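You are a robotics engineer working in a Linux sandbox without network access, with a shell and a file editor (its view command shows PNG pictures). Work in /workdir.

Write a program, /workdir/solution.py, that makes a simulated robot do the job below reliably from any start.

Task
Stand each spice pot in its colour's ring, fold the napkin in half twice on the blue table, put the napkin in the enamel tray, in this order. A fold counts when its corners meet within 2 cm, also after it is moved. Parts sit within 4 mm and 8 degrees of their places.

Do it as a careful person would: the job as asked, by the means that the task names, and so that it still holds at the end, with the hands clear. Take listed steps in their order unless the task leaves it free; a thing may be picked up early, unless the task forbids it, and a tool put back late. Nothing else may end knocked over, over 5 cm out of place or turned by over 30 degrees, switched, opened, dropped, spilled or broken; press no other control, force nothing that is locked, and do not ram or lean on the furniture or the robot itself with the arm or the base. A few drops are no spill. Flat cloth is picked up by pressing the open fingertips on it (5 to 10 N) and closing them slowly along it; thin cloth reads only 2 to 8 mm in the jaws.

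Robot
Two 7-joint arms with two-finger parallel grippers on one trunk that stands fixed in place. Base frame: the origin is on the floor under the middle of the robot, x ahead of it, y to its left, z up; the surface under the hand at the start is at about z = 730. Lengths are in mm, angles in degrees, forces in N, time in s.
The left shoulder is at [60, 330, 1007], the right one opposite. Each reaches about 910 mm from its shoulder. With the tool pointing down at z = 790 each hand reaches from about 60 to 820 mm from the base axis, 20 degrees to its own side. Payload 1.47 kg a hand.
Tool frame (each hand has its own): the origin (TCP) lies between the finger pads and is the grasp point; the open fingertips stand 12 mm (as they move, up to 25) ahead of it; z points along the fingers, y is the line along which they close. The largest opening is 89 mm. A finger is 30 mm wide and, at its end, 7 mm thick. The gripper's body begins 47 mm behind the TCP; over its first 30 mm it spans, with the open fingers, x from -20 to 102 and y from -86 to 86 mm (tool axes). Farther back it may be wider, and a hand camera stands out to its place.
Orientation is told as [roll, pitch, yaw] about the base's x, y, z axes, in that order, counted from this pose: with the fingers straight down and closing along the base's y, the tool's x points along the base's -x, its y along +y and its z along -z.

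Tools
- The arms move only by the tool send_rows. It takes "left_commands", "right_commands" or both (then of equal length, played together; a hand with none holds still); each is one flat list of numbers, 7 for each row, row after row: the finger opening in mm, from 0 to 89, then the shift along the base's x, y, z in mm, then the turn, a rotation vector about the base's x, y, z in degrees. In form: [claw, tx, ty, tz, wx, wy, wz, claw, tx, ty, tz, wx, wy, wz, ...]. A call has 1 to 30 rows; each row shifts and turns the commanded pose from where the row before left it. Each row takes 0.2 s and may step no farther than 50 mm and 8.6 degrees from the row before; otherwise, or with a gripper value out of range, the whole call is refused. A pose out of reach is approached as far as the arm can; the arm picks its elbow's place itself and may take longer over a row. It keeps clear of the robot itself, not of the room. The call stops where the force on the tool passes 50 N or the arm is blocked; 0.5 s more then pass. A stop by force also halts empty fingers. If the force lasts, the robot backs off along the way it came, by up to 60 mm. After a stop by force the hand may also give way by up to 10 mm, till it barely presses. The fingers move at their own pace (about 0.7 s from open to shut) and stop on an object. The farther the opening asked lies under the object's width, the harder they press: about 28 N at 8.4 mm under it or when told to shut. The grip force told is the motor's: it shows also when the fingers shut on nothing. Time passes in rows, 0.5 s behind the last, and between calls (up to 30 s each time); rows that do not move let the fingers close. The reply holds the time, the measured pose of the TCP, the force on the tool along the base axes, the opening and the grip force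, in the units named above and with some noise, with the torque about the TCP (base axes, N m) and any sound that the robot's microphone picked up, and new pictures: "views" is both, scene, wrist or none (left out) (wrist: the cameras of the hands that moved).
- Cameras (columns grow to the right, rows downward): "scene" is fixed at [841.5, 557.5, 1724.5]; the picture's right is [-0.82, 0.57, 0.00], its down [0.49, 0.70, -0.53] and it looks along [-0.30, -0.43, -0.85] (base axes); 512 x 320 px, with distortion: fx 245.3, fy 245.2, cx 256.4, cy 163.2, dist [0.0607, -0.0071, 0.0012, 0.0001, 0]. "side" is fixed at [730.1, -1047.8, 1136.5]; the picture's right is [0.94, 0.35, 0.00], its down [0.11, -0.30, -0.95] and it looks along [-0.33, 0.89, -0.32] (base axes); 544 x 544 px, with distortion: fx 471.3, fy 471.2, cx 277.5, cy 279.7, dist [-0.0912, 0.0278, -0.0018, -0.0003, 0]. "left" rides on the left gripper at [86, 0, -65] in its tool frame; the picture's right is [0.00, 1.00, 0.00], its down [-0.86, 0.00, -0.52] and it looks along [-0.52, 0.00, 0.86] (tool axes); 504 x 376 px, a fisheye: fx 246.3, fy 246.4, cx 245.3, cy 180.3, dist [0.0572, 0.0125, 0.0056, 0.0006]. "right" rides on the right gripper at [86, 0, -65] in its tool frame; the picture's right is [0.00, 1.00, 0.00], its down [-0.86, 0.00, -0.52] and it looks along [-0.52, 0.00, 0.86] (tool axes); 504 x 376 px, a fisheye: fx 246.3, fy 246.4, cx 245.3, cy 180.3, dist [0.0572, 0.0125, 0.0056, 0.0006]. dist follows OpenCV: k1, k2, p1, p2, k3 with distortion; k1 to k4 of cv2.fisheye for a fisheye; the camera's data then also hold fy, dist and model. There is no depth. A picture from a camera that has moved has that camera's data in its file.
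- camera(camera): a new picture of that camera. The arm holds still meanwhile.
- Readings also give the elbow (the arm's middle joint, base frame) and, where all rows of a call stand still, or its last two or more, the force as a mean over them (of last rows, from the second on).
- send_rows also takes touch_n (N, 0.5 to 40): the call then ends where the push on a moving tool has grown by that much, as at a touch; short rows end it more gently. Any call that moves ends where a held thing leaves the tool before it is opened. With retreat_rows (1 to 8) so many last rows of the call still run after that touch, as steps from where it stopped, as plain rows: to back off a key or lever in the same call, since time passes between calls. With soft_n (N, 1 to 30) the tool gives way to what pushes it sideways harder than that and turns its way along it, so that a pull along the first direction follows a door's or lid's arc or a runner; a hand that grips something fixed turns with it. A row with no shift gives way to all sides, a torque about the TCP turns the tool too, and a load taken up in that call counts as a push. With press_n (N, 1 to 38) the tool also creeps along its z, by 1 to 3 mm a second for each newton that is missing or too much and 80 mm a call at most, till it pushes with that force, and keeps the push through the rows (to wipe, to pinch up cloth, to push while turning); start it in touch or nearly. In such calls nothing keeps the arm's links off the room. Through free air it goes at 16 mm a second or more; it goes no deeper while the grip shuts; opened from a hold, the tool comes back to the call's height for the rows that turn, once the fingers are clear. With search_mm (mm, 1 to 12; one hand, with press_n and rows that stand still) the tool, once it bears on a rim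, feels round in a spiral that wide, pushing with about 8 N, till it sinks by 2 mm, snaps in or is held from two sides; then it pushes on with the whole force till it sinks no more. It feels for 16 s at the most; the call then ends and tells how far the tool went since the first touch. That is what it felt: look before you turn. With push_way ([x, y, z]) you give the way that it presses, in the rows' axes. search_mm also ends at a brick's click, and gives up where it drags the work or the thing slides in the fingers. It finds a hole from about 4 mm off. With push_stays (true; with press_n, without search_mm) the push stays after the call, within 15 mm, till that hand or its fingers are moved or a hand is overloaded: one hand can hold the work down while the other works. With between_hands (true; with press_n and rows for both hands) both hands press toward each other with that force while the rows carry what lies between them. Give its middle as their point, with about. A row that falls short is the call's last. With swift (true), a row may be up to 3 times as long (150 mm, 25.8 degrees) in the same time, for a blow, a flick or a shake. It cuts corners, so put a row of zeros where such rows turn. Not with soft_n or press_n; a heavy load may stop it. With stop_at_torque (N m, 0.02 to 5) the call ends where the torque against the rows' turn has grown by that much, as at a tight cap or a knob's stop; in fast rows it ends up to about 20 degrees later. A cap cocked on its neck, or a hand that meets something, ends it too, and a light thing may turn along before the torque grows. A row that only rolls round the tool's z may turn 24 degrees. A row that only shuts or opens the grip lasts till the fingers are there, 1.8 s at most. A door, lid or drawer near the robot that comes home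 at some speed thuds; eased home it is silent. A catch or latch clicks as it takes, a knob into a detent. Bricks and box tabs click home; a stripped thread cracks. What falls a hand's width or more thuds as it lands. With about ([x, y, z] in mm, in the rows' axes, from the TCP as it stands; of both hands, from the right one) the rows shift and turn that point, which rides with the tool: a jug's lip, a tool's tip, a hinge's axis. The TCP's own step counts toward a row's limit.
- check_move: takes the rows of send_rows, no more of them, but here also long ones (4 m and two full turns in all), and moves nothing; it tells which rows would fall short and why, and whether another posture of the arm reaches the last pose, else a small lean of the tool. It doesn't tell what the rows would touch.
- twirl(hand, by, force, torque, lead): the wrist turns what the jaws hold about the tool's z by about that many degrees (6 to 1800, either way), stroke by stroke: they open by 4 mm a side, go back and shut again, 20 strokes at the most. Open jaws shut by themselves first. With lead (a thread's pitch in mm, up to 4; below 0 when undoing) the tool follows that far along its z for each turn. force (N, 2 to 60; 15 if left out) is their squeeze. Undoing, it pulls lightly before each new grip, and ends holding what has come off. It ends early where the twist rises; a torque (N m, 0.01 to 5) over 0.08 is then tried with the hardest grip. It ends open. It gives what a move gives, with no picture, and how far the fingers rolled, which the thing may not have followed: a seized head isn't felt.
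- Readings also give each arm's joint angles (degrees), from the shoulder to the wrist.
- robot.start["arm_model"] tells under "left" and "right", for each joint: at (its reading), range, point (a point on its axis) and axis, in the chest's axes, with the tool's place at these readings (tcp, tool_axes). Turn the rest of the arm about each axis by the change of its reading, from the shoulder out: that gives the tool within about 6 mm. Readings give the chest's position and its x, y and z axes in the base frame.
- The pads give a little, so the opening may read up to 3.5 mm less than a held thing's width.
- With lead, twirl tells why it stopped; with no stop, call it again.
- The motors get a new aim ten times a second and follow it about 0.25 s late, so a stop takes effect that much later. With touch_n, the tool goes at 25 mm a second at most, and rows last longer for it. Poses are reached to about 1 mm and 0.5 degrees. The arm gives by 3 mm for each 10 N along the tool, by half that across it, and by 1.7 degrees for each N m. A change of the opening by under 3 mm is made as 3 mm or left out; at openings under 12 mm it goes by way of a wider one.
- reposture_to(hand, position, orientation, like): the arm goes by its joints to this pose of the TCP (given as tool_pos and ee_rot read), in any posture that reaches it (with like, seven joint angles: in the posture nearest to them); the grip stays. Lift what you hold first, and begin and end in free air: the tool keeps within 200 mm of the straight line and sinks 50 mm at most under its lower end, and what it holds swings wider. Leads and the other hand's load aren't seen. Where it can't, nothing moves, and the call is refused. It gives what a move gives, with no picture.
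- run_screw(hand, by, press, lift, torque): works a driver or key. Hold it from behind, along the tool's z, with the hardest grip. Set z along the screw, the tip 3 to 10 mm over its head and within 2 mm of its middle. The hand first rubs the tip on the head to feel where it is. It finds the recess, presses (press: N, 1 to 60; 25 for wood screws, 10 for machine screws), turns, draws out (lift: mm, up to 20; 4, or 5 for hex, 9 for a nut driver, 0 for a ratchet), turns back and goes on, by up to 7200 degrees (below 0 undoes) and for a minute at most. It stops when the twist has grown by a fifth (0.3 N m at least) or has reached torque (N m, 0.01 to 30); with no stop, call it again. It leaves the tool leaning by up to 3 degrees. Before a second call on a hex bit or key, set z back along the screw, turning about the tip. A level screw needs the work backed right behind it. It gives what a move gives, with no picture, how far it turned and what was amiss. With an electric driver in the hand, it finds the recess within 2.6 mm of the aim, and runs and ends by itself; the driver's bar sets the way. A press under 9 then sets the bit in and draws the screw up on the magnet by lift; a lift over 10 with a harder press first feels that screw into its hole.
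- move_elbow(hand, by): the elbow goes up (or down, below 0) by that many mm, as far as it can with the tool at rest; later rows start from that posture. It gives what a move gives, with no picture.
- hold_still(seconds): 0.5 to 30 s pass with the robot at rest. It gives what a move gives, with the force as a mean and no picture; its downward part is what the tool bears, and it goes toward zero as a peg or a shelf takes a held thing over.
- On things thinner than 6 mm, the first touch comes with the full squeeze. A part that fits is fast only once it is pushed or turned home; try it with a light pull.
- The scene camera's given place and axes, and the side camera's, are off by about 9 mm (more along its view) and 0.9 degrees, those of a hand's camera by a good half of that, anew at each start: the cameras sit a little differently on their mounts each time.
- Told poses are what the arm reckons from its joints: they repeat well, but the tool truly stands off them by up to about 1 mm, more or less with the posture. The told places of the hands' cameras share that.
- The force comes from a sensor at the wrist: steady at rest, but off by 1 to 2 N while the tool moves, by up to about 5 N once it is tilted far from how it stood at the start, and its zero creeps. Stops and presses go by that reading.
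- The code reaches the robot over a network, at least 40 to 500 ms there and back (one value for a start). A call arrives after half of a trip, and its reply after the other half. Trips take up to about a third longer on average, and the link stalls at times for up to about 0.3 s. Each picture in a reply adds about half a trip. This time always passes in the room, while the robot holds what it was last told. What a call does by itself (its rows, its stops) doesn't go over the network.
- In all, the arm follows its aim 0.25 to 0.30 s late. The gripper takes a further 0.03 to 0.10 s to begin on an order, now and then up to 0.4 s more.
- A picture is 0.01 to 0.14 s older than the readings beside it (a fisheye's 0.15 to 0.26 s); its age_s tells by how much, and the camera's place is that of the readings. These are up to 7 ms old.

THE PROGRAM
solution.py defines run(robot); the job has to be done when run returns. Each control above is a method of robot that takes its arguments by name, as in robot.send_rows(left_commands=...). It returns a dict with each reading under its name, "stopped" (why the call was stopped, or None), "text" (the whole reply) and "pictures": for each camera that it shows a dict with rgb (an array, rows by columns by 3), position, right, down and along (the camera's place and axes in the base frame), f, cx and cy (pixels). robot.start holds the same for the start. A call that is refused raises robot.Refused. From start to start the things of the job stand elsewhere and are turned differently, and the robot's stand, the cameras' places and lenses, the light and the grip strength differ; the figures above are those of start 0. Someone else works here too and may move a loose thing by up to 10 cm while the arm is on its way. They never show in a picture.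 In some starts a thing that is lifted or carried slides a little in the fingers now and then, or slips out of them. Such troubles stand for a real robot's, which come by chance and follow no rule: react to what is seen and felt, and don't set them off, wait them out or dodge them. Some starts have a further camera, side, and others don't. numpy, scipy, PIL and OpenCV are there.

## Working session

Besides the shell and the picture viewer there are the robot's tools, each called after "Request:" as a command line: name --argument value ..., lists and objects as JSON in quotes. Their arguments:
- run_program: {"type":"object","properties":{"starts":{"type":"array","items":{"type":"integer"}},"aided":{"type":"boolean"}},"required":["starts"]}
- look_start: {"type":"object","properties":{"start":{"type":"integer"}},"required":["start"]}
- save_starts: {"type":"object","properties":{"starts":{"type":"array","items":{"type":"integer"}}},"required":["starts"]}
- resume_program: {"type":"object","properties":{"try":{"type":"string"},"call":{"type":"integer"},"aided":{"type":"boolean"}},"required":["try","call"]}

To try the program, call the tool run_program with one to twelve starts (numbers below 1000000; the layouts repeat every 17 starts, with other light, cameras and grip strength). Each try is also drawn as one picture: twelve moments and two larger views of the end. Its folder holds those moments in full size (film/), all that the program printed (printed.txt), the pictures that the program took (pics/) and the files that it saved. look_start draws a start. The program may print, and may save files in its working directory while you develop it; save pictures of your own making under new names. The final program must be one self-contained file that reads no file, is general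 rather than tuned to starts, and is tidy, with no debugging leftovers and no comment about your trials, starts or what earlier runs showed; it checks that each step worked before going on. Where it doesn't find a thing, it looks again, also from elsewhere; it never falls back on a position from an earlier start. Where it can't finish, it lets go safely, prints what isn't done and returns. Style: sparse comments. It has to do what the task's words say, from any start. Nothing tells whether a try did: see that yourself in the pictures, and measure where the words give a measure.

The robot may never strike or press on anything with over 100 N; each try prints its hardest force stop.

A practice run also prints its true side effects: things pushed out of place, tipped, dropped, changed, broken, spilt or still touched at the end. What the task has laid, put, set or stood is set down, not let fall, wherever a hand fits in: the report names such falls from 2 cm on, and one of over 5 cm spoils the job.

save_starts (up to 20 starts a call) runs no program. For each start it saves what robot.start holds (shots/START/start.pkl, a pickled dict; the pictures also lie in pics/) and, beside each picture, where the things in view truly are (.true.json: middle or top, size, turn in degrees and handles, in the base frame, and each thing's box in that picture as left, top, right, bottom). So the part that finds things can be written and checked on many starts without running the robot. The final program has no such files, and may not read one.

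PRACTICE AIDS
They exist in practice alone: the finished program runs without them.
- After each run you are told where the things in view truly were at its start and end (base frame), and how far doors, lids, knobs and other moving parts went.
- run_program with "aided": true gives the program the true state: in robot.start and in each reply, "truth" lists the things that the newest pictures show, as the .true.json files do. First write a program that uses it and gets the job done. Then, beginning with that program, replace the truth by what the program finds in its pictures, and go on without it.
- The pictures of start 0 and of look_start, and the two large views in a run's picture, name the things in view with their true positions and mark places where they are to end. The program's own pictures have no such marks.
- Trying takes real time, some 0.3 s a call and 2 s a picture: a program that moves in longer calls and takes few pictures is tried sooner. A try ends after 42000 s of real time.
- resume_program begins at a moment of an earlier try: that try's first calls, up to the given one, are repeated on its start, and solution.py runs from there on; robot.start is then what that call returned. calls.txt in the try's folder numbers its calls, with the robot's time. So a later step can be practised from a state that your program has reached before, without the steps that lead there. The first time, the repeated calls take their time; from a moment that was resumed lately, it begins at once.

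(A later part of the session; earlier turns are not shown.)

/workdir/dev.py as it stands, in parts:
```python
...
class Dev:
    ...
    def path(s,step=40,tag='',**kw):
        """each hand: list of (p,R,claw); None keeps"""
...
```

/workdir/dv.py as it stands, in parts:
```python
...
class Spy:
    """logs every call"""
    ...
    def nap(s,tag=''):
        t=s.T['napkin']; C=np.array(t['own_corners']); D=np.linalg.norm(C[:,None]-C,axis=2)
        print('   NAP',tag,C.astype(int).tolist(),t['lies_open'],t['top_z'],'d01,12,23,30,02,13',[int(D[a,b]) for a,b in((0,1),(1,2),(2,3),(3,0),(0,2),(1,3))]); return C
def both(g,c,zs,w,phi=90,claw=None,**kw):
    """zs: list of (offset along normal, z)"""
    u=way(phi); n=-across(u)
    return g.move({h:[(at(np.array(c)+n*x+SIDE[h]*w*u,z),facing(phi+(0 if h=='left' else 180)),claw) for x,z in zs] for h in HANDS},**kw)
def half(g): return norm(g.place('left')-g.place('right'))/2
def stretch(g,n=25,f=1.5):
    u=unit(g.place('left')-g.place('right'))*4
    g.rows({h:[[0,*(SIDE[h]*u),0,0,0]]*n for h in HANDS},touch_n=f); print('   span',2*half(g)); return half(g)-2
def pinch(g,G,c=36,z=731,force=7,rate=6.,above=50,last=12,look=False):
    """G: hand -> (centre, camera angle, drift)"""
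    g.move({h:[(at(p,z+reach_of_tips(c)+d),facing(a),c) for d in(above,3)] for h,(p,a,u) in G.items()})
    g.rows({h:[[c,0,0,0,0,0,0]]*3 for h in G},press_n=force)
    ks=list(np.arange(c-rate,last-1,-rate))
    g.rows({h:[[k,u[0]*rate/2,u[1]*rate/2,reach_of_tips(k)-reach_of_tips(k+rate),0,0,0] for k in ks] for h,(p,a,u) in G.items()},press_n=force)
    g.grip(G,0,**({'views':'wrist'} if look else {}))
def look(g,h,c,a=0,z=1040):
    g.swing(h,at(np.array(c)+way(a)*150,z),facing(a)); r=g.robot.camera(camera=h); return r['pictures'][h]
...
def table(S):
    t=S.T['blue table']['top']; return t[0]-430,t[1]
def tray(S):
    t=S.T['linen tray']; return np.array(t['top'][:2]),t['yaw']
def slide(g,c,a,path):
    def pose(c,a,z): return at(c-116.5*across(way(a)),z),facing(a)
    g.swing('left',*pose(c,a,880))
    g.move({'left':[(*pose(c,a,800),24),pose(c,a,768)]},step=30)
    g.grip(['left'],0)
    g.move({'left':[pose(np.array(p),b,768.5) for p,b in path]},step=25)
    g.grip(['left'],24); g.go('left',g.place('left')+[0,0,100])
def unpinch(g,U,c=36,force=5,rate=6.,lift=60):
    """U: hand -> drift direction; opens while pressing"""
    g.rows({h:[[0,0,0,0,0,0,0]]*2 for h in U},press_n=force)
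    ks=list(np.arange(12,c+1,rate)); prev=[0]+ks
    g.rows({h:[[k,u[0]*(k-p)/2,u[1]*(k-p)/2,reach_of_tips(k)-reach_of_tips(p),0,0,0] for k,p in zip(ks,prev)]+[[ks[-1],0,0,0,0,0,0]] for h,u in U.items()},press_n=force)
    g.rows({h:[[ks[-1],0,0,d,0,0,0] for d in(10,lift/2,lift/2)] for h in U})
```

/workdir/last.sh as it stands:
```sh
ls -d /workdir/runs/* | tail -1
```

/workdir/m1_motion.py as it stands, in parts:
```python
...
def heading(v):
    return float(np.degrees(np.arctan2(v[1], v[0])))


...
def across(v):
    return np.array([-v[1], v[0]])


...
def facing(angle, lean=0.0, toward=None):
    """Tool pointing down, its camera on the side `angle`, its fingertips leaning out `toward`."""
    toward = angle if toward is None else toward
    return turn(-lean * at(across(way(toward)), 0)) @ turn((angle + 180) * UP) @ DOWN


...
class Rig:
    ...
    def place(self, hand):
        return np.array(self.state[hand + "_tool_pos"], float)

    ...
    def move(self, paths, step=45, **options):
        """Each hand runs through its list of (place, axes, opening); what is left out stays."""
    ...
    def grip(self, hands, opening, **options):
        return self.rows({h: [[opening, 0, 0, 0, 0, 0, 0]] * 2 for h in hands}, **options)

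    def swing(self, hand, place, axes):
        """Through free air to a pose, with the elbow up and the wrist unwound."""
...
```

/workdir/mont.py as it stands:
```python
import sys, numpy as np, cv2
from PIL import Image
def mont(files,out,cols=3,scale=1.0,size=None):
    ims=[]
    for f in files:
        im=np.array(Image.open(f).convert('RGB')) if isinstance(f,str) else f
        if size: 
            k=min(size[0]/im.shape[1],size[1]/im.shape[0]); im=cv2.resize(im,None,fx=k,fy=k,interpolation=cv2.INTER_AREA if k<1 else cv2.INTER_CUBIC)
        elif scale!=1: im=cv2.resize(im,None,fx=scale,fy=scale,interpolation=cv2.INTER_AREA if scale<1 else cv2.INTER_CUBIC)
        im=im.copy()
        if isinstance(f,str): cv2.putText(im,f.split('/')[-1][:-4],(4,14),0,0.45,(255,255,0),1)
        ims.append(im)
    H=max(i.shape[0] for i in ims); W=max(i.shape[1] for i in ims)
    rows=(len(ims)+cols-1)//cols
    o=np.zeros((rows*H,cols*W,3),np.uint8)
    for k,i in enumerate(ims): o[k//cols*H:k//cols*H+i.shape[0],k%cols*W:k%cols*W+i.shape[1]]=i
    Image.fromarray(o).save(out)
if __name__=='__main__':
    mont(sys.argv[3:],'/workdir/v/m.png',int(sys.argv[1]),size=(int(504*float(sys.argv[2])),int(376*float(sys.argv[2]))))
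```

View /workdir/v/m.png

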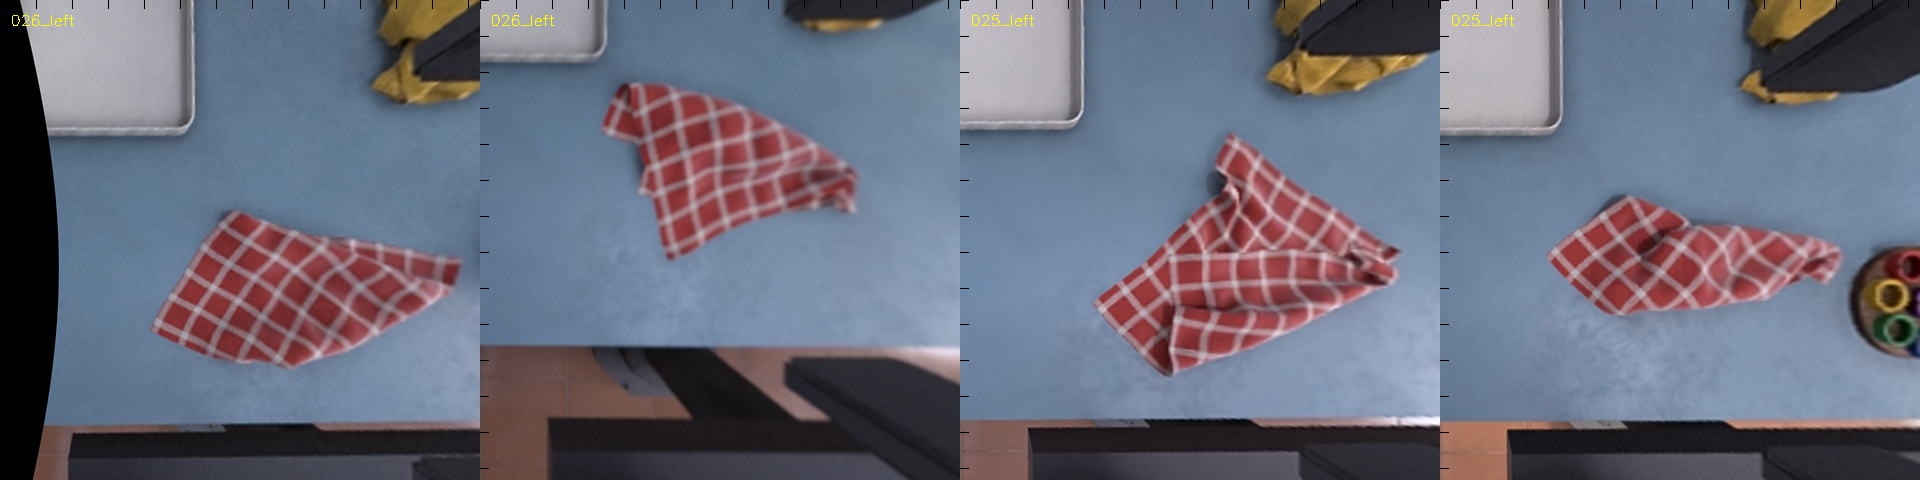

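```bash
cd /workdir; cat > solution.py <<'E'
import sys; sys.path.insert(0,'/workdir')
from dv import *
def run(robot):
    S=Spy(robot); g=Rig(S); xn,cy=table(S); c,a=tray(S)
    g.swing('right',[380,-380,1000],facing(-90))
    P=np.array([xn+230,cy+200])
    slide(g,c,a,[(P,-90)]); c,a=tray(S); print('tray',P,c,a); C=S.nap()
    g.grip(['left'],88)
    for a in (-90,0,90,170):
        g.swing('left',at(c+way(a)*70,890),facing(a)); S.camera(camera='left')
E
```

```text
(no output)
```

Request:
run_program --starts '[5]' --aided true

```text
start 5: the program ran to its end; ended at 31 s after 16 calls; force stops 0; side effects: none; picture: runs/029_start5/film.png
truly, at the start (base frame, mm): spice stand middle [548.0, -306.0, 743.0], turned -89.0 degrees; salt pot middle [447.0, -472.0, 758.0], turned 93.0 degrees; pepper pot middle [526.0, -462.0, 758.0], turned -37.0 degrees; chilli pot middle [431.0, -278.0, 758.0], turned -115.0 degrees; turmeric pot middle [618.0, -467.0, 758.0], turned 65.0 degrees; coriander pot middle [743.0, -465.0, 758.0], turned -32.0 degrees; cumin pot middle [463.0, -546.0, 758.0], turned -77.0 degrees; ginger pot middle [567.0, -519.0, 758.0], turned -179.0 degrees; cloves pot middle [350.0, -302.0, 758.0], turned 116.0 degrees; napkin middle [679.0, 411.0, 749.0], its own corners [[565.0, 458.0, 735.0], [634.0, 261.0, 735.0], [787.0, 335.0, 735.0], [718.0, 545.0, 735.0]], 39% lying open; blue table top [640.0, 45.0, 730.0], turned -90.0 degrees; linen tray top [681.0, 411.0, 734.0], turned -64.0 degrees; folded teal t-shirt middle [778.0, -262.0, 761.0], turned -89.0 degrees; folded teal t-shirt middle [789.0, -269.0, 740.0], turned -91.0 degrees
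truly, at the end (base frame, mm): spice stand middle [548.0, -306.0, 743.0], turned -89.0 degrees; salt pot middle [447.0, -472.0, 758.0], turned 93.0 degrees; pepper pot middle [526.0, -462.0, 758.0], turned -37.0 degrees; chilli pot middle [431.0, -278.0, 758.0], turned -115.0 degrees; turmeric pot middle [618.0, -467.0, 758.0], turned 65.0 degrees; coriander pot middle [743.0, -465.0, 758.0], turned -32.0 degrees; cumin pot middle [463.0, -546.0, 758.0], turned -77.0 degrees; ginger pot middle [567.0, -519.0, 758.0], turned -179.0 degrees; cloves pot middle [350.0, -302.0, 758.0], turned 116.0 degrees; napkin middle [440.0, 249.0, 749.0], its own corners [[347.0, 360.0, 735.0], [325.0, 134.0, 735.0], [519.0, 131.0, 735.0], [549.0, 348.0, 735.0]], 45% lying open; blue table top [640.0, 45.0, 730.0], turned -90.0 degrees; linen tray top [438.0, 246.0, 734.0], turned -90.0 degrees; enamel tray middle [438.0, 246.0, 742.0], turned -90.0 degrees; inner sleeve middle [470.0, -665.0, 767.0], turned 0.0 degrees; yellow t-shirt middle [730.0, 53.0, 763.0], its own corners (two of the hem, then the upper outer ends) [[677.0, -26.0, 732.0], [657.0, 149.0, 735.0], [725.0, 120.0, 731.0], [733.0, 31.0, 731.0]], the middle of its top edge [747.0, 117.0, 732.0], 18% lying open; outer sleeve middle [580.0, -695.0, 764.0], turned 0.0 degrees
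```

```bash
cd /workdir; R=$(./last.sh); cut -c1-200 $R/log.txt; python3 - $(ls $R/pics/*.png | tail -4) <<'E'
import sys; from mont import *
mont([np.array(Image.open(f).convert('RGB'))[:270,90:410] for f in sys.argv[1:]],'v/m.png',2,2.4)
E
```

```text
1 repo  3s t6  |r [ 380 -380 1000] y90 F[0 0 0] gap88.9 g0 q[ -9 -30   0 139   0  71  81]
2 repo  2s t8  |l [576 360 880] y116 F[0 0 0] gap88.9 g0 q[ -3  14   0 114   0  52 -68]
3 send  2s t9  |l [576 359 768] y116 F[0 0 0] gap24.0 g0
4 send  3s t11  |l [576 359 768] y116 F[0 0 0] gap2.9 g25
5 send  10s t14  |l [322 246 769] y90 F[ 0  0 -1] gap2.9 g25
6 send  3s t15  |l [323 245 769] y90 F[0 0 0] gap24.0 g0
7 send  2s t16  |l [323 245 869] y90 F[0 0 0] gap24.0 g0
tray [440. 245.] [438. 246.] -90.0
   NAP  [[347, 360, 735], [325, 134, 735], [519, 131, 735], [549, 348, 735]] 0.45 783.0 d01,12,23,30,02,13 [227, 194, 219, 202, 286, 309]
8 send  1s t18  |l [323 245 869] y90 F[0 0 0] gap88.0 g0
9 repo  1s t20  |l [438 176 890] y90 F[0 0 0] gap88.0 g0 q[ 21  -5   1 136   0  49 -68]
11 repo  1s t22  |l [509 246 889] y-180 F[0 0 0] gap88.0 g0 q[ 13   3  -3 127   0  50  10]
13 repo  1s t25  |l [438 316 890] y-90 F[0 0 0] gap88.0 g0 q[  2 -11   0 143   0  48  92]
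15 repo  4s t31  |l [369 258 890] y-10 F[0 0 0] gap88.0 g0 q[  18  -24   -5  154   -3   50 -175]
```

View /workdir/v/m.png

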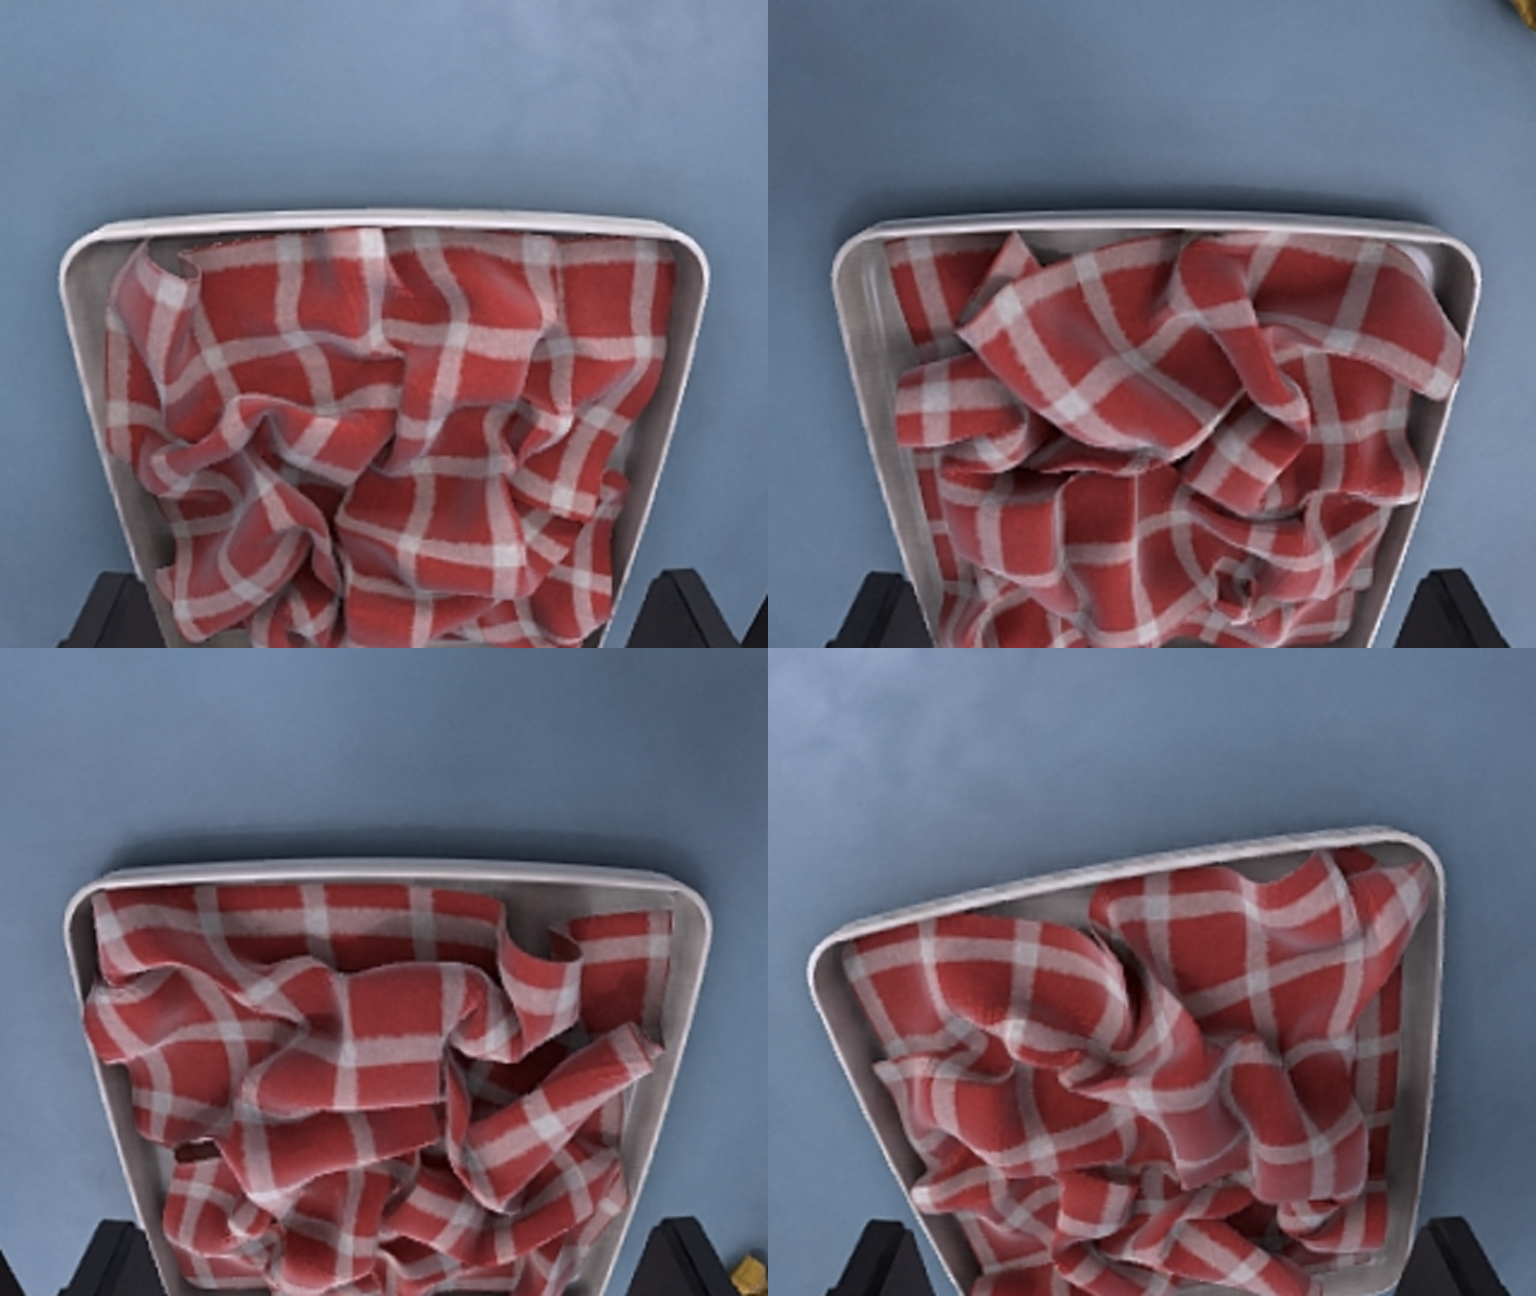

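```bash
cd /workdir; python3 - <<'E'
s=open('dv.py').read()
s=s.replace("return at(c-116.5*across(way(a)),z),facing(a)","return at(c-116.5*across(way(a)),z),facing(a+180)")
s+='''
def place2(g,G,z=860):
    for h,(p,a,_) in G.items(): print('swing',h,g.swing(h,at(p,z),facing(a)))
def away(g,h='right'):
    g.swing(h,[380,SIDE[h]*420,1000],facing(SIDE[h]*90))
'''
open('dv.py','w').write(s)
E
cat > solution.py <<'E'
import sys; sys.path.insert(0,'/workdir')
from dv import *
def run(robot):
    S=Spy(robot); g=Rig(S); xn,cy=table(S); c,a=tray(S)
    yc=max(S.T['spice stand']['centre'][1]+265,20)
    away(g)
    P=np.array([xn+150,yc+310])
    slide(g,c,a,[((c+P)/2,(a-180)/2),(P,-180)]); c,a=tray(S); print('tray',P,c,a); C=S.nap()[:,:2]
    u=way(a); v=across(u); print((C-c)@np.array([u,v]).T)
    G={'left':(c+87*u+max((C[1]-c)@v+20,-90)*v,heading(-v),u*0),'right':(c+87*u+min((C[2]-c)@v-20,90)*v,heading(v),u*0)}
    place2(g,G)
    pinch(g,G,c=36,z=735,look=True); S.nap()
    m=(g.place('left')+g.place('right'))[:2]/2
    both(g,m,[(10,830)],half(g)); S.nap()
    both(g,(m+[xn+300,yc])/2,[(0,1050)],120); S.nap()
    both(g,[xn+330,yc],[(0,1130)],140); S.nap(); w=stretch(g); S.nap()
    both(g,[xn,yc],[(400,1110),(340,1075),(70,790),(45,760)],w); S.nap()
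    unpinch(g,{h:np.array([-1,0]) for h in HANDS}); S.nap()
    away(g); g.grip(['left'],88)
    look(g,'left',[xn+200,yc],0,1080); S.nap()
E
```

```text
(no output)
```

Request:
run_program --starts '[5,9]' --aided true

```text
start 5: the program ran to its end; ended at 70 s after 25 calls; force stops 0; side effects: none; picture: runs/030_start5/film.png
truly, at the start (base frame, mm): spice stand middle [548.0, -306.0, 743.0], turned -89.0 degrees; salt pot middle [447.0, -472.0, 758.0], turned 93.0 degrees; pepper pot middle [526.0, -462.0, 758.0], turned -37.0 degrees; chilli pot middle [431.0, -278.0, 758.0], turned -115.0 degrees; turmeric pot middle [618.0, -467.0, 758.0], turned 65.0 degrees; coriander pot middle [743.0, -465.0, 758.0], turned -32.0 degrees; cumin pot middle [463.0, -546.0, 758.0], turned -77.0 degrees; ginger pot middle [567.0, -519.0, 758.0], turned -179.0 degrees; cloves pot middle [350.0, -302.0, 758.0], turned 116.0 degrees; napkin middle [679.0, 411.0, 749.0], its own corners [[565.0, 458.0, 735.0], [634.0, 261.0, 735.0], [787.0, 335.0, 735.0], [718.0, 545.0, 735.0]], 39% lying open; blue table top [640.0, 45.0, 730.0], turned -90.0 degrees; linen tray top [681.0, 411.0, 734.0], turned -64.0 degrees; folded teal t-shirt middle [778.0, -262.0, 761.0], turned -89.0 degrees; folded teal t-shirt middle [789.0, -269.0, 740.0], turned -91.0 degrees
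truly, at the end (base frame, mm): spice stand middle [548.0, -306.0, 743.0], turned -89.0 degrees; salt pot middle [447.0, -472.0, 758.0], turned 93.0 degrees; pepper pot middle [526.0, -462.0, 758.0], turned -37.0 degrees; chilli pot middle [431.0, -278.0, 758.0], turned -115.0 degrees; turmeric pot middle [618.0, -467.0, 758.0], turned 65.0 degrees; coriander pot middle [743.0, -465.0, 758.0], turned -32.0 degrees; cumin pot middle [463.0, -546.0, 758.0], turned -77.0 degrees; ginger pot middle [567.0, -519.0, 758.0], turned -179.0 degrees; cloves pot middle [350.0, -302.0, 758.0], turned 116.0 degrees; napkin middle [445.0, -211.0, 746.0], its own corners [[469.0, -140.0, 731.0], [460.0, -245.0, 731.0], [236.0, -222.0, 731.0], [562.0, -262.0, 756.0]], 29% lying open; blue table top [640.0, 45.0, 730.0], turned -90.0 degrees; linen tray top [338.0, 325.0, 734.0], turned 177.0 degrees; inner sleeve middle [470.0, -665.0, 767.0], turned 0.0 degrees; yellow t-shirt middle [730.0, 53.0, 763.0], its own corners (two of the hem, then the upper outer ends) [[677.0, -26.0, 732.0], [657.0, 149.0, 735.0], [725.0, 120.0, 731.0], [733.0, 31.0, 731.0]], the middle of its top edge [747.0, 117.0, 732.0], 18% lying open; outer sleeve middle [580.0, -695.0, 764.0], turned 0.0 degrees; flame spreader middle [455.0, -760.0, 743.0], turned 0.0 degrees

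start 9: the program ran to its end; ended at 56 s after 24 calls; force stops 0; side effects: none; picture: runs/030_start9/film.png
truly, at the start (base frame, mm): spice stand middle [365.0, -83.0, 743.0], turned -75.0 degrees; salt pot middle [629.0, -449.0, 758.0], turned 20.0 degrees; pepper pot middle [495.0, -322.0, 758.0], turned -151.0 degrees; chilli pot middle [564.0, -317.0, 758.0], turned -179.0 degrees; turmeric pot middle [564.0, -450.0, 758.0], turned -147.0 degrees; coriander pot middle [709.0, -468.0, 758.0], turned 117.0 degrees; cumin pot middle [386.0, -358.0, 758.0], turned 105.0 degrees; ginger pot middle [588.0, -542.0, 758.0], turned -155.0 degrees; cloves pot middle [785.0, -541.0, 758.0], turned -26.0 degrees; napkin middle [664.0, 390.0, 749.0], its own corners [[614.0, 502.0, 735.0], [529.0, 312.0, 735.0], [691.0, 260.0, 735.0], [785.0, 460.0, 735.0]], 39% lying open; blue table top [640.0, 45.0, 730.0], turned -90.0 degrees; linen tray top [666.0, 388.0, 734.0], turned -107.0 degrees; enamel tray middle [666.0, 388.0, 742.0], turned -107.0 degrees; yellow t-shirt middle [730.0, 53.0, 763.0], its own corners (two of the hem, then the upper outer ends) [[677.0, -26.0, 732.0], [657.0, 149.0, 735.0], [725.0, 120.0, 731.0], [733.0, 31.0, 731.0]], the middle of its top edge [747.0, 117.0, 732.0], 18% lying open; folded teal t-shirt middle [778.0, -262.0, 761.0], turned -89.0 degrees; folded teal t-shirt middle [789.0, -269.0, 740.0], turned -91.0 degrees
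truly, at the end (base frame, mm): spice stand middle [416.0, -103.0, 743.0], turned -56.0 degrees; salt pot middle [629.0, -449.0, 758.0], turned 20.0 degrees; pepper pot middle [495.0, -322.0, 758.0], turned -151.0 degrees; chilli pot middle [564.0, -317.0, 758.0], turned -179.0 degrees; turmeric pot middle [564.0, -450.0, 758.0], turned -147.0 degrees; coriander pot middle [709.0, -468.0, 758.0], turned 117.0 degrees; cumin pot middle [386.0, -358.0, 758.0], turned 105.0 degrees; ginger pot middle [588.0, -542.0, 758.0], turned -155.0 degrees; cloves pot middle [785.0, -541.0, 758.0], turned -26.0 degrees; napkin middle [336.0, 483.0, 748.0], its own corners [[447.0, 569.0, 735.0], [221.0, 606.0, 735.0], [209.0, 393.0, 735.0], [422.0, 369.0, 735.0]], 44% lying open; blue table top [640.0, 45.0, 730.0], turned -90.0 degrees; linen tray top [327.0, 486.0, 734.0], turned 176.0 degrees; inner sleeve middle [470.0, -665.0, 767.0], turned 0.0 degrees; yellow t-shirt middle [730.0, 53.0, 763.0], its own corners (two of the hem, then the upper outer ends) [[677.0, -26.0, 732.0], [657.0, 149.0, 735.0], [725.0, 120.0, 731.0], [733.0, 31.0, 731.0]], the middle of its top edge [747.0, 117.0, 732.0], 18% lying open; outer sleeve middle [580.0, -695.0, 764.0], turned 0.0 degrees; flame spreader middle [455.0, -760.0, 743.0], turned 0.0 degrees
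```

```bash
cd /workdir; for R in $(ls -d runs/* | tail -2); do echo $R; tail -n +8 $R/log.txt | cut -c1-200; done; python3 mont.py 3 1 $(for R in $(ls -d runs/* | tail -2); do ls $R/pics/*.png | tail -3; done)
```

```text
runs/030_start5
tray [360. 330.] [361. 330.] -179.0
   NAP  [[474, 421, 735], [247, 442, 735], [247, 239, 735], [463, 220, 735]] 0.45 783.0 d01,12,23,30,02,13 [227, 203, 216, 201, 290, 309]
[[-114.6  -89. ]
 [ 112.  -114. ]
 [ 115.6   89. ]
 [-100.1  111.8]]
8 repo  2s t24  |l [272 419 859] y-89 F[0 0 0] gap24.0 g0 q[-23 -44   1 172   1  52  68]
swing left True
9 repo  2s t27  |r [275 259 860] y91 F[0 0 0] gap88.9 g0 q[ 70  36   0  84   0  60 159]
swing right True
10 send  3s t28  |l [275 419 770] y-89 F[-1  1 19] gap36.7 g2 |r [277 260 771] y91 F[ 0 -3 11] gap36.7 g1
11 send press_n=7 4s t30  |l [274 419 771] y-89 F[2 0 8] gap36.1 g0 |r [277 260 771] y91 F[ 1 -1  7] gap36.3 g0
12 send press_n=7 28s t36  |l [272 418 770] y-89 F[0 0 0] gap11.7 g0 |r [276 261 761] y91 F[ 0 -1  8] gap11.2 g1
13 send  32s t42  |l [272 418 770] y-89 F[0 0 0] gap0.0 g23 |r [276 261 761] y91 F[0 0 7] gap2.9 g4
   NAP  [[480, 419, 735], [252, 442, 735], [261, 252, 734], [466, 218, 735]] 0.46 783.0 d01,12,23,30,02,13 [229, 190, 207, 201, 275, 309]
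14 send  4s t43  |l [284 418 830] y-90 F[0 0 0] gap0.0 g23 |r [284 258 824] y90 F[0 0 0] gap2.9 g3
   NAP  [[480, 419, 735], [252, 442, 735], [270, 253, 792], [466, 218, 735]] 0.45 811.0 d01,12,23,30,02,13 [229, 198, 207, 201, 273, 309]
15 send  11s t46  |l [ 393  301 1050] y-90 F[0 0 0] gap0.0 g23 |r [ 392   61 1051] y90 F[0 0 0] gap2.9 g4
   NAP  [[315, 267, 737], [327, 68, 759], [378, 58, 1019], [403, 57, 731]] 0.24 1037.0 d01,12,23,30,02,13 [200, 265, 289, 227, 356, 81]
16 send  7s t49  |l [ 540  160 1129] y-90 F[0 0 0] gap0.0 g22 |r [ 540 -120 1130] y90 F[0 0 0] gap2.9 g4
   NAP  [[448, -87, 733], [526, -140, 836], [525, -123, 1099], [600, -157, 785]] 0.13 1117.0 d01,12,23,30,02,13 [139, 263, 324, 175, 375, 91]
17 send touch_n=1.5 17s t55  |l [ 540  259 1129] y-90 F[0 0 0] gap0.0 g23 |r [ 540 -220 1130] y90 F[0 0 0] gap2.9 g4
   span 479.6001355295889
   NAP  [[469, -119, 732], [508, -215, 833], [526, -224, 1097], [588, -266, 784]] 0.13 1116.0 d01,12,23,30,02,13 [144, 264, 321, 196, 384, 106]
18 send  13s t59  |l [254 258 759] y-90 F[0 0 0] gap0.0 g23 |r [ 255 -218  760] y90 F[1 0 0] gap2.9 g3
   NAP  [[469, -140, 731], [460, -245, 731], [239, -223, 734], [562, -261, 756]] 0.29 777.0 d01,12,23,30,02,13 [105, 222, 325, 154, 244, 106]
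19 send press_n=5 5s t60  |l [255 258 758] y-90 F[-3  2  8] gap0.0 g22 |r [ 255 -217  758] y90 F[0 0 3] gap2.9 g3
20 send press_n=5 7s t62 stopped in row 6 (left hand): the arm was blocked; the comma |l [278 248 780] y-83 F[0 0 0] gap35.6 g0 |r [ 238 -217  757] y90 F[0 0 1] gap36.1 g0
     > stops so far: 1
21 send  3s t63  |l [266 254 841] y-83 F[0 0 0] gap35.6 g0 |r [ 238 -217  826] y90 F[0 0 0] gap36.1 g0
     > stops so far: 1
   NAP  [[469, -140, 731], [460, -245, 731], [236, -222, 731], [562, -262, 756]] 0.29 777.0 d01,12,23,30,02,13 [105, 225, 329, 155, 247, 106]
22 repo  1s t65  |r [ 380 -420 1000] y90 F[0 0 0] gap36.1 g0 q[-16 -28   0 138   0  70  74]
     > stops so far: 1
23 send  1s t67  |l [267 254 842] y-83 F[0 0 0] gap88.4 g0
     > stops so far: 1
24 repo  2s t70  |l [ 561   19 1080] y180 F[0 0 0] gap88.4 g0 q[31 25  2 66 -1 90 32]
     > stops so far: 1
   NAP  [[469, -140, 731], [460, -245, 731], [236, -222, 731], [562, -262, 756]] 0.29 777.0 d01,12,23,30,02,13 [105, 225, 329, 155, 247, 106]
runs/030_start9
tray [360. 492.] [361. 493.] -180.0
   NAP  [[474, 585, 735], [246, 605, 735], [247, 404, 735], [462, 383, 735]] 0.45 783.0 d01,12,23,30,02,13 [228, 201, 216, 202, 290, 309]
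[[-113.  -92.]
 [ 115. -112.]
 [ 114.   89.]
 [-101.  110.]]
8 repo  2s t21  |l [274 583 860] y-90 F[0 0 0] gap24.0 g0 q[-50 -17   0 154   0  44  40]
swing left True
swing right False
9 send  4s t26  |l [274 583 812] y-90 F[0 0 0] gap36.1 g0 |r [283 355 826] y90 F[0 0 0] gap36.1 g0
     > right hand out of reach, approached as far as the arm can: row 19 (row 19: the arm is stretched; short by 28.0 mm and 0.0 degrees)
10 send press_n=7 1s t27  |l [274 583 803] y-90 F[0 0 0] gap36.1 g0 |r [282 354 816] y90 F[0 0 0] gap36.1 g0
11 send press_n=7 1s t28  |l [275 583 791] y-90 F[0 0 0] gap12.1 g0 |r [283 355 803] y90 F[0 0 0] gap12.1 g0
12 send  2s t30  |l [275 583 792] y-90 F[0 0 0] gap0.0 g22 |r [283 355 803] y90 F[0 0 0] gap0.0 g23
   NAP  [[474, 585, 735], [246, 605, 735], [247, 404, 735], [462, 383, 735]] 0.45 783.0 d01,12,23,30,02,13 [228, 201, 216, 202, 290, 309]
13 send  1s t31  |l [289 583 831] y-90 F[0 0 0] gap0.0 g22 |r [288 354 830] y90 F[0 0 0] gap0.0 g22
   NAP  [[474, 585, 735], [246, 605, 735], [247, 404, 735], [462, 383, 735]] 0.45 783.0 d01,12,23,30,02,13 [228, 201, 216, 202, 290, 309]
14 send  2s t33  |l [ 394  445 1049] y-90 F[ 0  0 -1] gap0.0 g22 |r [ 394  206 1050] y90 F[0 0 0] gap0.0 g23
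   NAP  [[474, 585, 735], [246, 605, 735], [247, 404, 735], [462, 383, 735]] 0.45 783.0 d01,12,23,30,02,13 [228, 201, 216, 202, 290, 309]
15 send  2s t36  |l [ 540  323 1131] y-90 F[0 0 0] gap0.0 g23 |r [ 540   42 1129] y90 F[0 0 0] gap0.0 g22
   NAP  [[474, 585, 735], [246, 605, 735], [247, 404, 735], [462, 383, 735]] 0.45 783.0 d01,12,23,30,02,13 [228, 201, 216, 202, 290, 309]
16 send touch_n=1.5 4s t42  |l [ 540  422 1131] y-90 F[0 0 0] gap0.0 g22 |r [ 541  -58 1129] y90 F[0 0 0] gap0.0 g22
   span 479.8062108810181
   NAP  [[474, 585, 735], [246, 605, 735], [247, 404, 735], [462, 383, 735]] 0.45 783.0 d01,12,23,30,02,13 [228, 201, 216, 202, 290, 309]
17 send  5s t46  |l [255 421 760] y-90 F[1 0 4] gap0.0 g22 |r [254 -56 760] y90 F[0 0 0] gap0.0 g23
   NAP  [[472, 583, 735], [244, 606, 735], [243, 403, 735], [458, 381, 735]] 0.45 783.0 d01,12,23,30,02,13 [229, 203, 216, 202, 291, 310]
18 send press_n=5 5s t47  |l [255 421 760] y-90 F[1 0 3] gap0.0 g23 |r [255 -56 757] y90 F[0 0 0] gap0.0 g22
19 send press_n=5 8s t49  |l [254 426 768] y-89 F[0 0 0] gap35.6 g0 |r [237 -55 754] y90 F[1 2 3] gap35.6 g0
20 send  3s t50 stopped in row 2 (left hand): the arm was blocked; the comma |l [257 439 777] y-82 F[1 1 1] gap35.6 g0 |r [234 -58 755] y90 F[-4 -2  7] gap36.1 g0
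     > stops so far: 1
   NAP  [[447, 569, 735], [221, 606, 735], [209, 394, 735], [422, 369, 735]] 0.44 784.0 d01,12,23,30,02,13 [229, 212, 214, 201, 295, 310]
21 repo  6s t52  |r [ 380 -420 1000] y90 F[0 0 0] gap36.1 g0 q[-16 -28   0 138   0  70  74]
     > stops so far: 1
22 send  3s t53  |l [253 439 774] y-82 F[0 1 0] gap88.0 g0
     > stops so far: 1
23 repo  2s t56  |l [ 560  182 1080] y180 F[0 0 0] gap88.0 g0 q[16  9  1 88  0 84 16]
     > stops so far: 1
   NAP  [[447, 569, 735], [221, 606, 735], [209, 393, 735], [422, 369, 735]] 0.44 784.0 d01,12,23,30,02,13 [229, 213, 214, 201, 296, 310]
```

View /workdir/v/m.png

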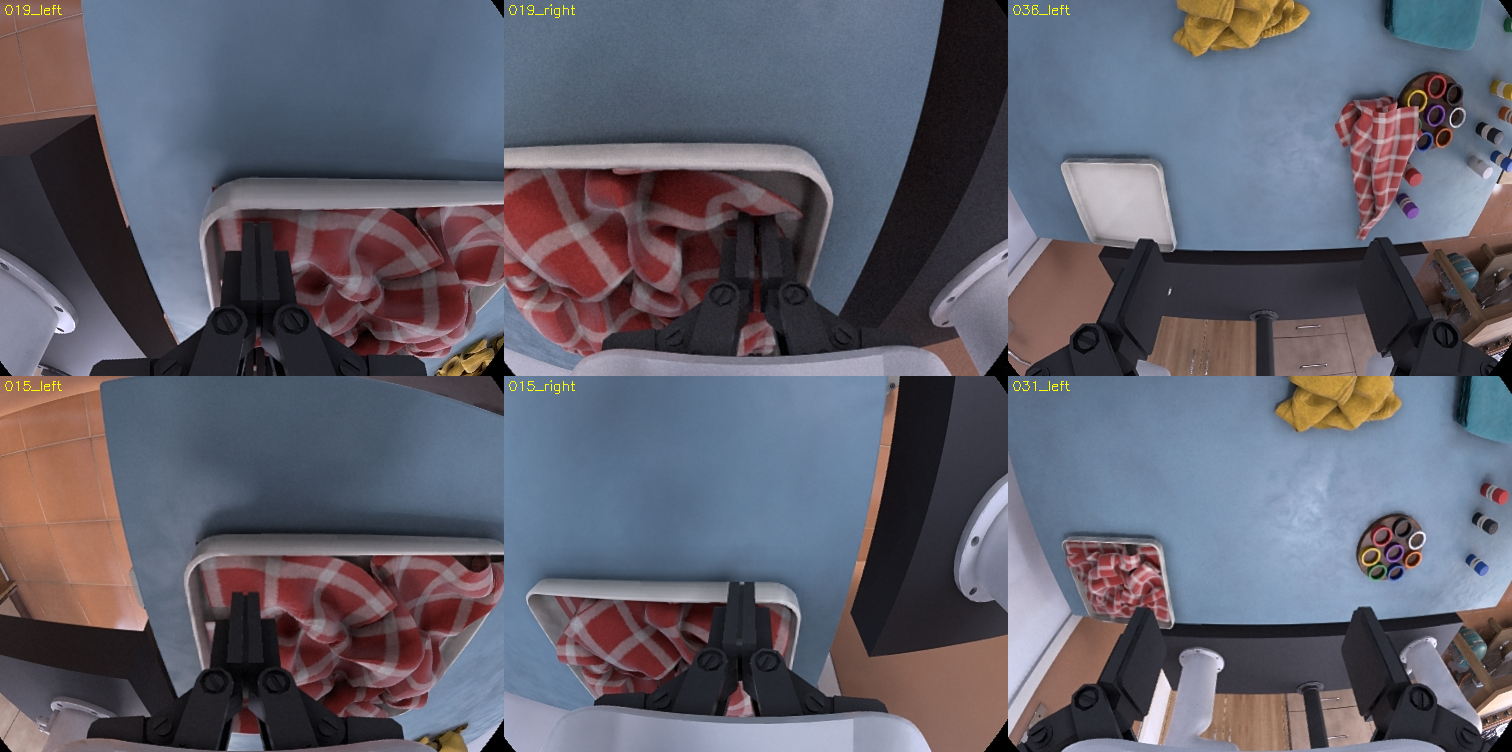

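```bash
cd /workdir; cat >> dv.py <<'E'
def tpose(c,a,z): return at(np.array(c)-116.5*across(way(a)),z),facing(a+180)
def take_tray(g,c,a):
    assert g.swing('left',*tpose(c,a,880))
    assert g.move({'left':[(*tpose(c,a,800),24),tpose(c,a,768)]},step=30)
    g.grip(['left'],0)
def drop_tray(g):
    g.grip(['left'],24); g.go('left',g.place('left')+[0,0,80])
def held(g,hs=HANDS):
    for h in hs: assert 0.6<g.gap(h)<9,(h,g.gap(h))
def from_tray(S,g):
    xn,cy=table(S); c,a=tray(S); sy=S.T['spice stand']['centre'][1]
    x=xn+135; y1=-330+np.sqrt(700**2-(x-81-60)**2)+68; y2=min(y1+120,cy+515); y1=min(y1,y2)
    yc=np.clip(60,sy+77+195,y2-118-190); print('plan',y1,y2,yc)
    away(g); take_tray(g,c,a)
    assert g.move({'left':[tpose((c+[x,y1])/2,(a-180)/2,768.5),tpose([x,y1],-180,768.5)]},step=25)
    c,a=tray(S); C=S.nap()[:,:2]; u=way(a); v=across(u)
    G={'right':(c+81*u+min((C[2]-c)@v-20,88)*v,heading(v),u*0)}
    place2(g,G); pinch(g,G,c=36,z=735); held(g,G)
    g.go('right',g.place('right')+[0,0,50])
    g.move({'left':[tpose([x,y2],-180,768.5)]},step=25); drop_tray(g)
    c,a=tray(S); C=S.nap()[:,:2]; u=way(a); v=across(u)
    G={'left':(c+81*u+max((C[1]-c)@v+20,-88)*v,heading(-v),u*0)}
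    g.go('left',at(G['left'][0],850),facing(G['left'][1])); pinch(g,G,c=36,z=735,look=True); held(g,G)
    g.go('left',g.place('left')+[0,0,50]); S.nap()
    m=(g.place('left')+g.place('right'))[:2]/2
    assert both(g,m+[60,-40],[(0,950)],130)
    assert both(g,[xn+250,yc+60],[(0,1120)],135)
    assert both(g,[xn+300,yc],[(0,1130)],135); S.nap(); w=stretch(g,10); S.nap()
    return xn,yc,w
E
cat > solution.py <<'E'
import sys; sys.path.insert(0,'/workdir')
from dv import *
def run(robot):
    S=Spy(robot); g=Rig(S)
    xn,yc,w=from_tray(S,g)
    print(both(g,[xn,yc],[(410,1110),(350,1075),(95,790),(75,762)],w)); S.nap()
    unpinch(g,{h:np.array([-1,0]) for h in HANDS}); S.nap()
    away(g); g.grip(['left'],88)
    look(g,'left',[xn+220,yc],0,1080); S.nap()
E
```

```text
(no output)
```

Request:
run_program --starts '[5,9]' --aided true

```text
start 5: the program ran to its end; ended at 82 s after 32 calls; force stops 0; side effects: none; picture: runs/031_start5/film.png
truly, at the start (base frame, mm): spice stand middle [548.0, -306.0, 743.0], turned -89.0 degrees; salt pot middle [447.0, -472.0, 758.0], turned 93.0 degrees; pepper pot middle [526.0, -462.0, 758.0], turned -37.0 degrees; chilli pot middle [431.0, -278.0, 758.0], turned -115.0 degrees; turmeric pot middle [618.0, -467.0, 758.0], turned 65.0 degrees; coriander pot middle [743.0, -465.0, 758.0], turned -32.0 degrees; cumin pot middle [463.0, -546.0, 758.0], turned -77.0 degrees; ginger pot middle [567.0, -519.0, 758.0], turned -179.0 degrees; cloves pot middle [350.0, -302.0, 758.0], turned 116.0 degrees; napkin middle [679.0, 411.0, 749.0], its own corners [[565.0, 458.0, 735.0], [634.0, 261.0, 735.0], [787.0, 335.0, 735.0], [718.0, 545.0, 735.0]], 39% lying open; blue table top [640.0, 45.0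, 730.0], turned -90.0 degrees; linen tray top [681.0, 411.0, 734.0], turned -64.0 degrees; folded teal t-shirt middle [778.0, -262.0, 761.0], turned -89.0 degrees; folded teal t-shirt middle [789.0, -269.0, 740.0], turned -91.0 degrees
truly, at the end (base frame, mm): spice stand middle [548.0, -306.0, 743.0], turned -89.0 degrees; salt pot middle [447.0, -472.0, 758.0], turned 93.0 degrees; pepper pot middle [526.0, -462.0, 758.0], turned -37.0 degrees; chilli pot middle [431.0, -278.0, 758.0], turned -115.0 degrees; turmeric pot middle [618.0, -467.0, 758.0], turned 65.0 degrees; coriander pot middle [743.0, -465.0, 758.0], turned -32.0 degrees; cumin pot middle [463.0, -546.0, 758.0], turned -77.0 degrees; ginger pot middle [567.0, -519.0, 758.0], turned -179.0 degrees; cloves pot middle [350.0, -302.0, 758.0], turned 116.0 degrees; napkin middle [373.0, 61.0, 738.0], its own corners [[429.0, 259.0, 738.0], [286.0, 194.0, 731.0], [261.0, -113.0, 731.0], [531.0, -64.0, 731.0]], 67% lying open; blue table top [640.0, 45.0, 730.0], turned -90.0 degrees; linen tray top [345.0, 526.0, 734.0], turned 180.0 degrees; yellow t-shirt middle [730.0, 53.0, 763.0], its own corners (two of the hem, then the upper outer ends) [[677.0, -26.0, 732.0], [657.0, 149.0, 735.0], [725.0, 120.0, 731.0], [733.0, 31.0, 731.0]], the middle of its top edge [747.0, 117.0, 732.0], 18% lying open; inner sleeve middle [470.0, -665.0, 767.0], turned 0.0 degrees; outer sleeve middle [580.0, -695.0, 764.0], turned 0.0 degrees; flame spreader middle [455.0, -760.0, 743.0], turned 0.0 degrees

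start 9: the program ran to its end; ended at 70 s after 32 calls; force stops 0; side effects: none; picture: runs/031_start9/film.png
truly, at the start (base frame, mm): spice stand middle [365.0, -83.0, 743.0], turned -75.0 degrees; salt pot middle [629.0, -449.0, 758.0], turned 20.0 degrees; pepper pot middle [495.0, -322.0, 758.0], turned -151.0 degrees; chilli pot middle [564.0, -317.0, 758.0], turned -179.0 degrees; turmeric pot middle [564.0, -450.0, 758.0], turned -147.0 degrees; coriander pot middle [709.0, -468.0, 758.0], turned 117.0 degrees; cumin pot middle [386.0, -358.0, 758.0], turned 105.0 degrees; ginger pot middle [588.0, -542.0, 758.0], turned -155.0 degrees; cloves pot middle [785.0, -541.0, 758.0], turned -26.0 degrees; napkin middle [664.0, 390.0, 749.0], its own corners [[614.0, 502.0, 735.0], [529.0, 312.0, 735.0], [691.0, 260.0, 735.0], [785.0, 460.0, 735.0]], 39% lying open; blue table top [640.0, 45.0, 730.0], turned -90.0 degrees; linen tray top [666.0, 388.0, 734.0], turned -107.0 degrees; enamel tray middle [666.0, 388.0, 742.0], turned -107.0 degrees; yellow t-shirt middle [730.0, 53.0, 763.0], its own corners (two of the hem, then the upper outer ends) [[677.0, -26.0, 732.0], [657.0, 149.0, 735.0], [725.0, 120.0, 731.0], [733.0, 31.0, 731.0]], the middle of its top edge [747.0, 117.0, 732.0], 18% lying open; folded teal t-shirt middle [778.0, -262.0, 761.0], turned -89.0 degrees; folded teal t-shirt middle [789.0, -269.0, 740.0], turned -91.0 degrees
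truly, at the end (base frame, mm): spice stand middle [365.0, -83.0, 743.0], turned -75.0 degrees; salt pot middle [629.0, -449.0, 758.0], turned 20.0 degrees; pepper pot middle [495.0, -322.0, 758.0], turned -151.0 degrees; chilli pot middle [564.0, -317.0, 758.0], turned -179.0 degrees; turmeric pot middle [564.0, -450.0, 758.0], turned -147.0 degrees; coriander pot middle [709.0, -468.0, 758.0], turned 117.0 degrees; cumin pot middle [386.0, -358.0, 758.0], turned 105.0 degrees; ginger pot middle [588.0, -542.0, 758.0], turned -155.0 degrees; cloves pot middle [785.0, -541.0, 758.0], turned -26.0 degrees; napkin middle [543.0, 117.0, 741.0], its own corners [[578.0, 343.0, 731.0], [487.0, 186.0, 731.0], [566.0, -79.0, 733.0], [560.0, 34.0, 730.0]], 32% lying open; blue table top [640.0, 45.0, 730.0], turned -90.0 degrees; linen tray top [346.0, 528.0, 734.0], turned -180.0 degrees; inner sleeve middle [470.0, -665.0, 767.0], turned 0.0 degrees; yellow t-shirt middle [730.0, 53.0, 763.0], its own corners (two of the hem, then the upper outer ends) [[677.0, -26.0, 732.0], [657.0, 149.0, 735.0], [725.0, 120.0, 731.0], [733.0, 31.0, 731.0]], the middle of its top edge [747.0, 117.0, 732.0], 18% lying open; outer sleeve middle [580.0, -695.0, 764.0], turned 0.0 degrees; flame spreader middle [455.0, -760.0, 743.0], turned 0.0 degrees
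```

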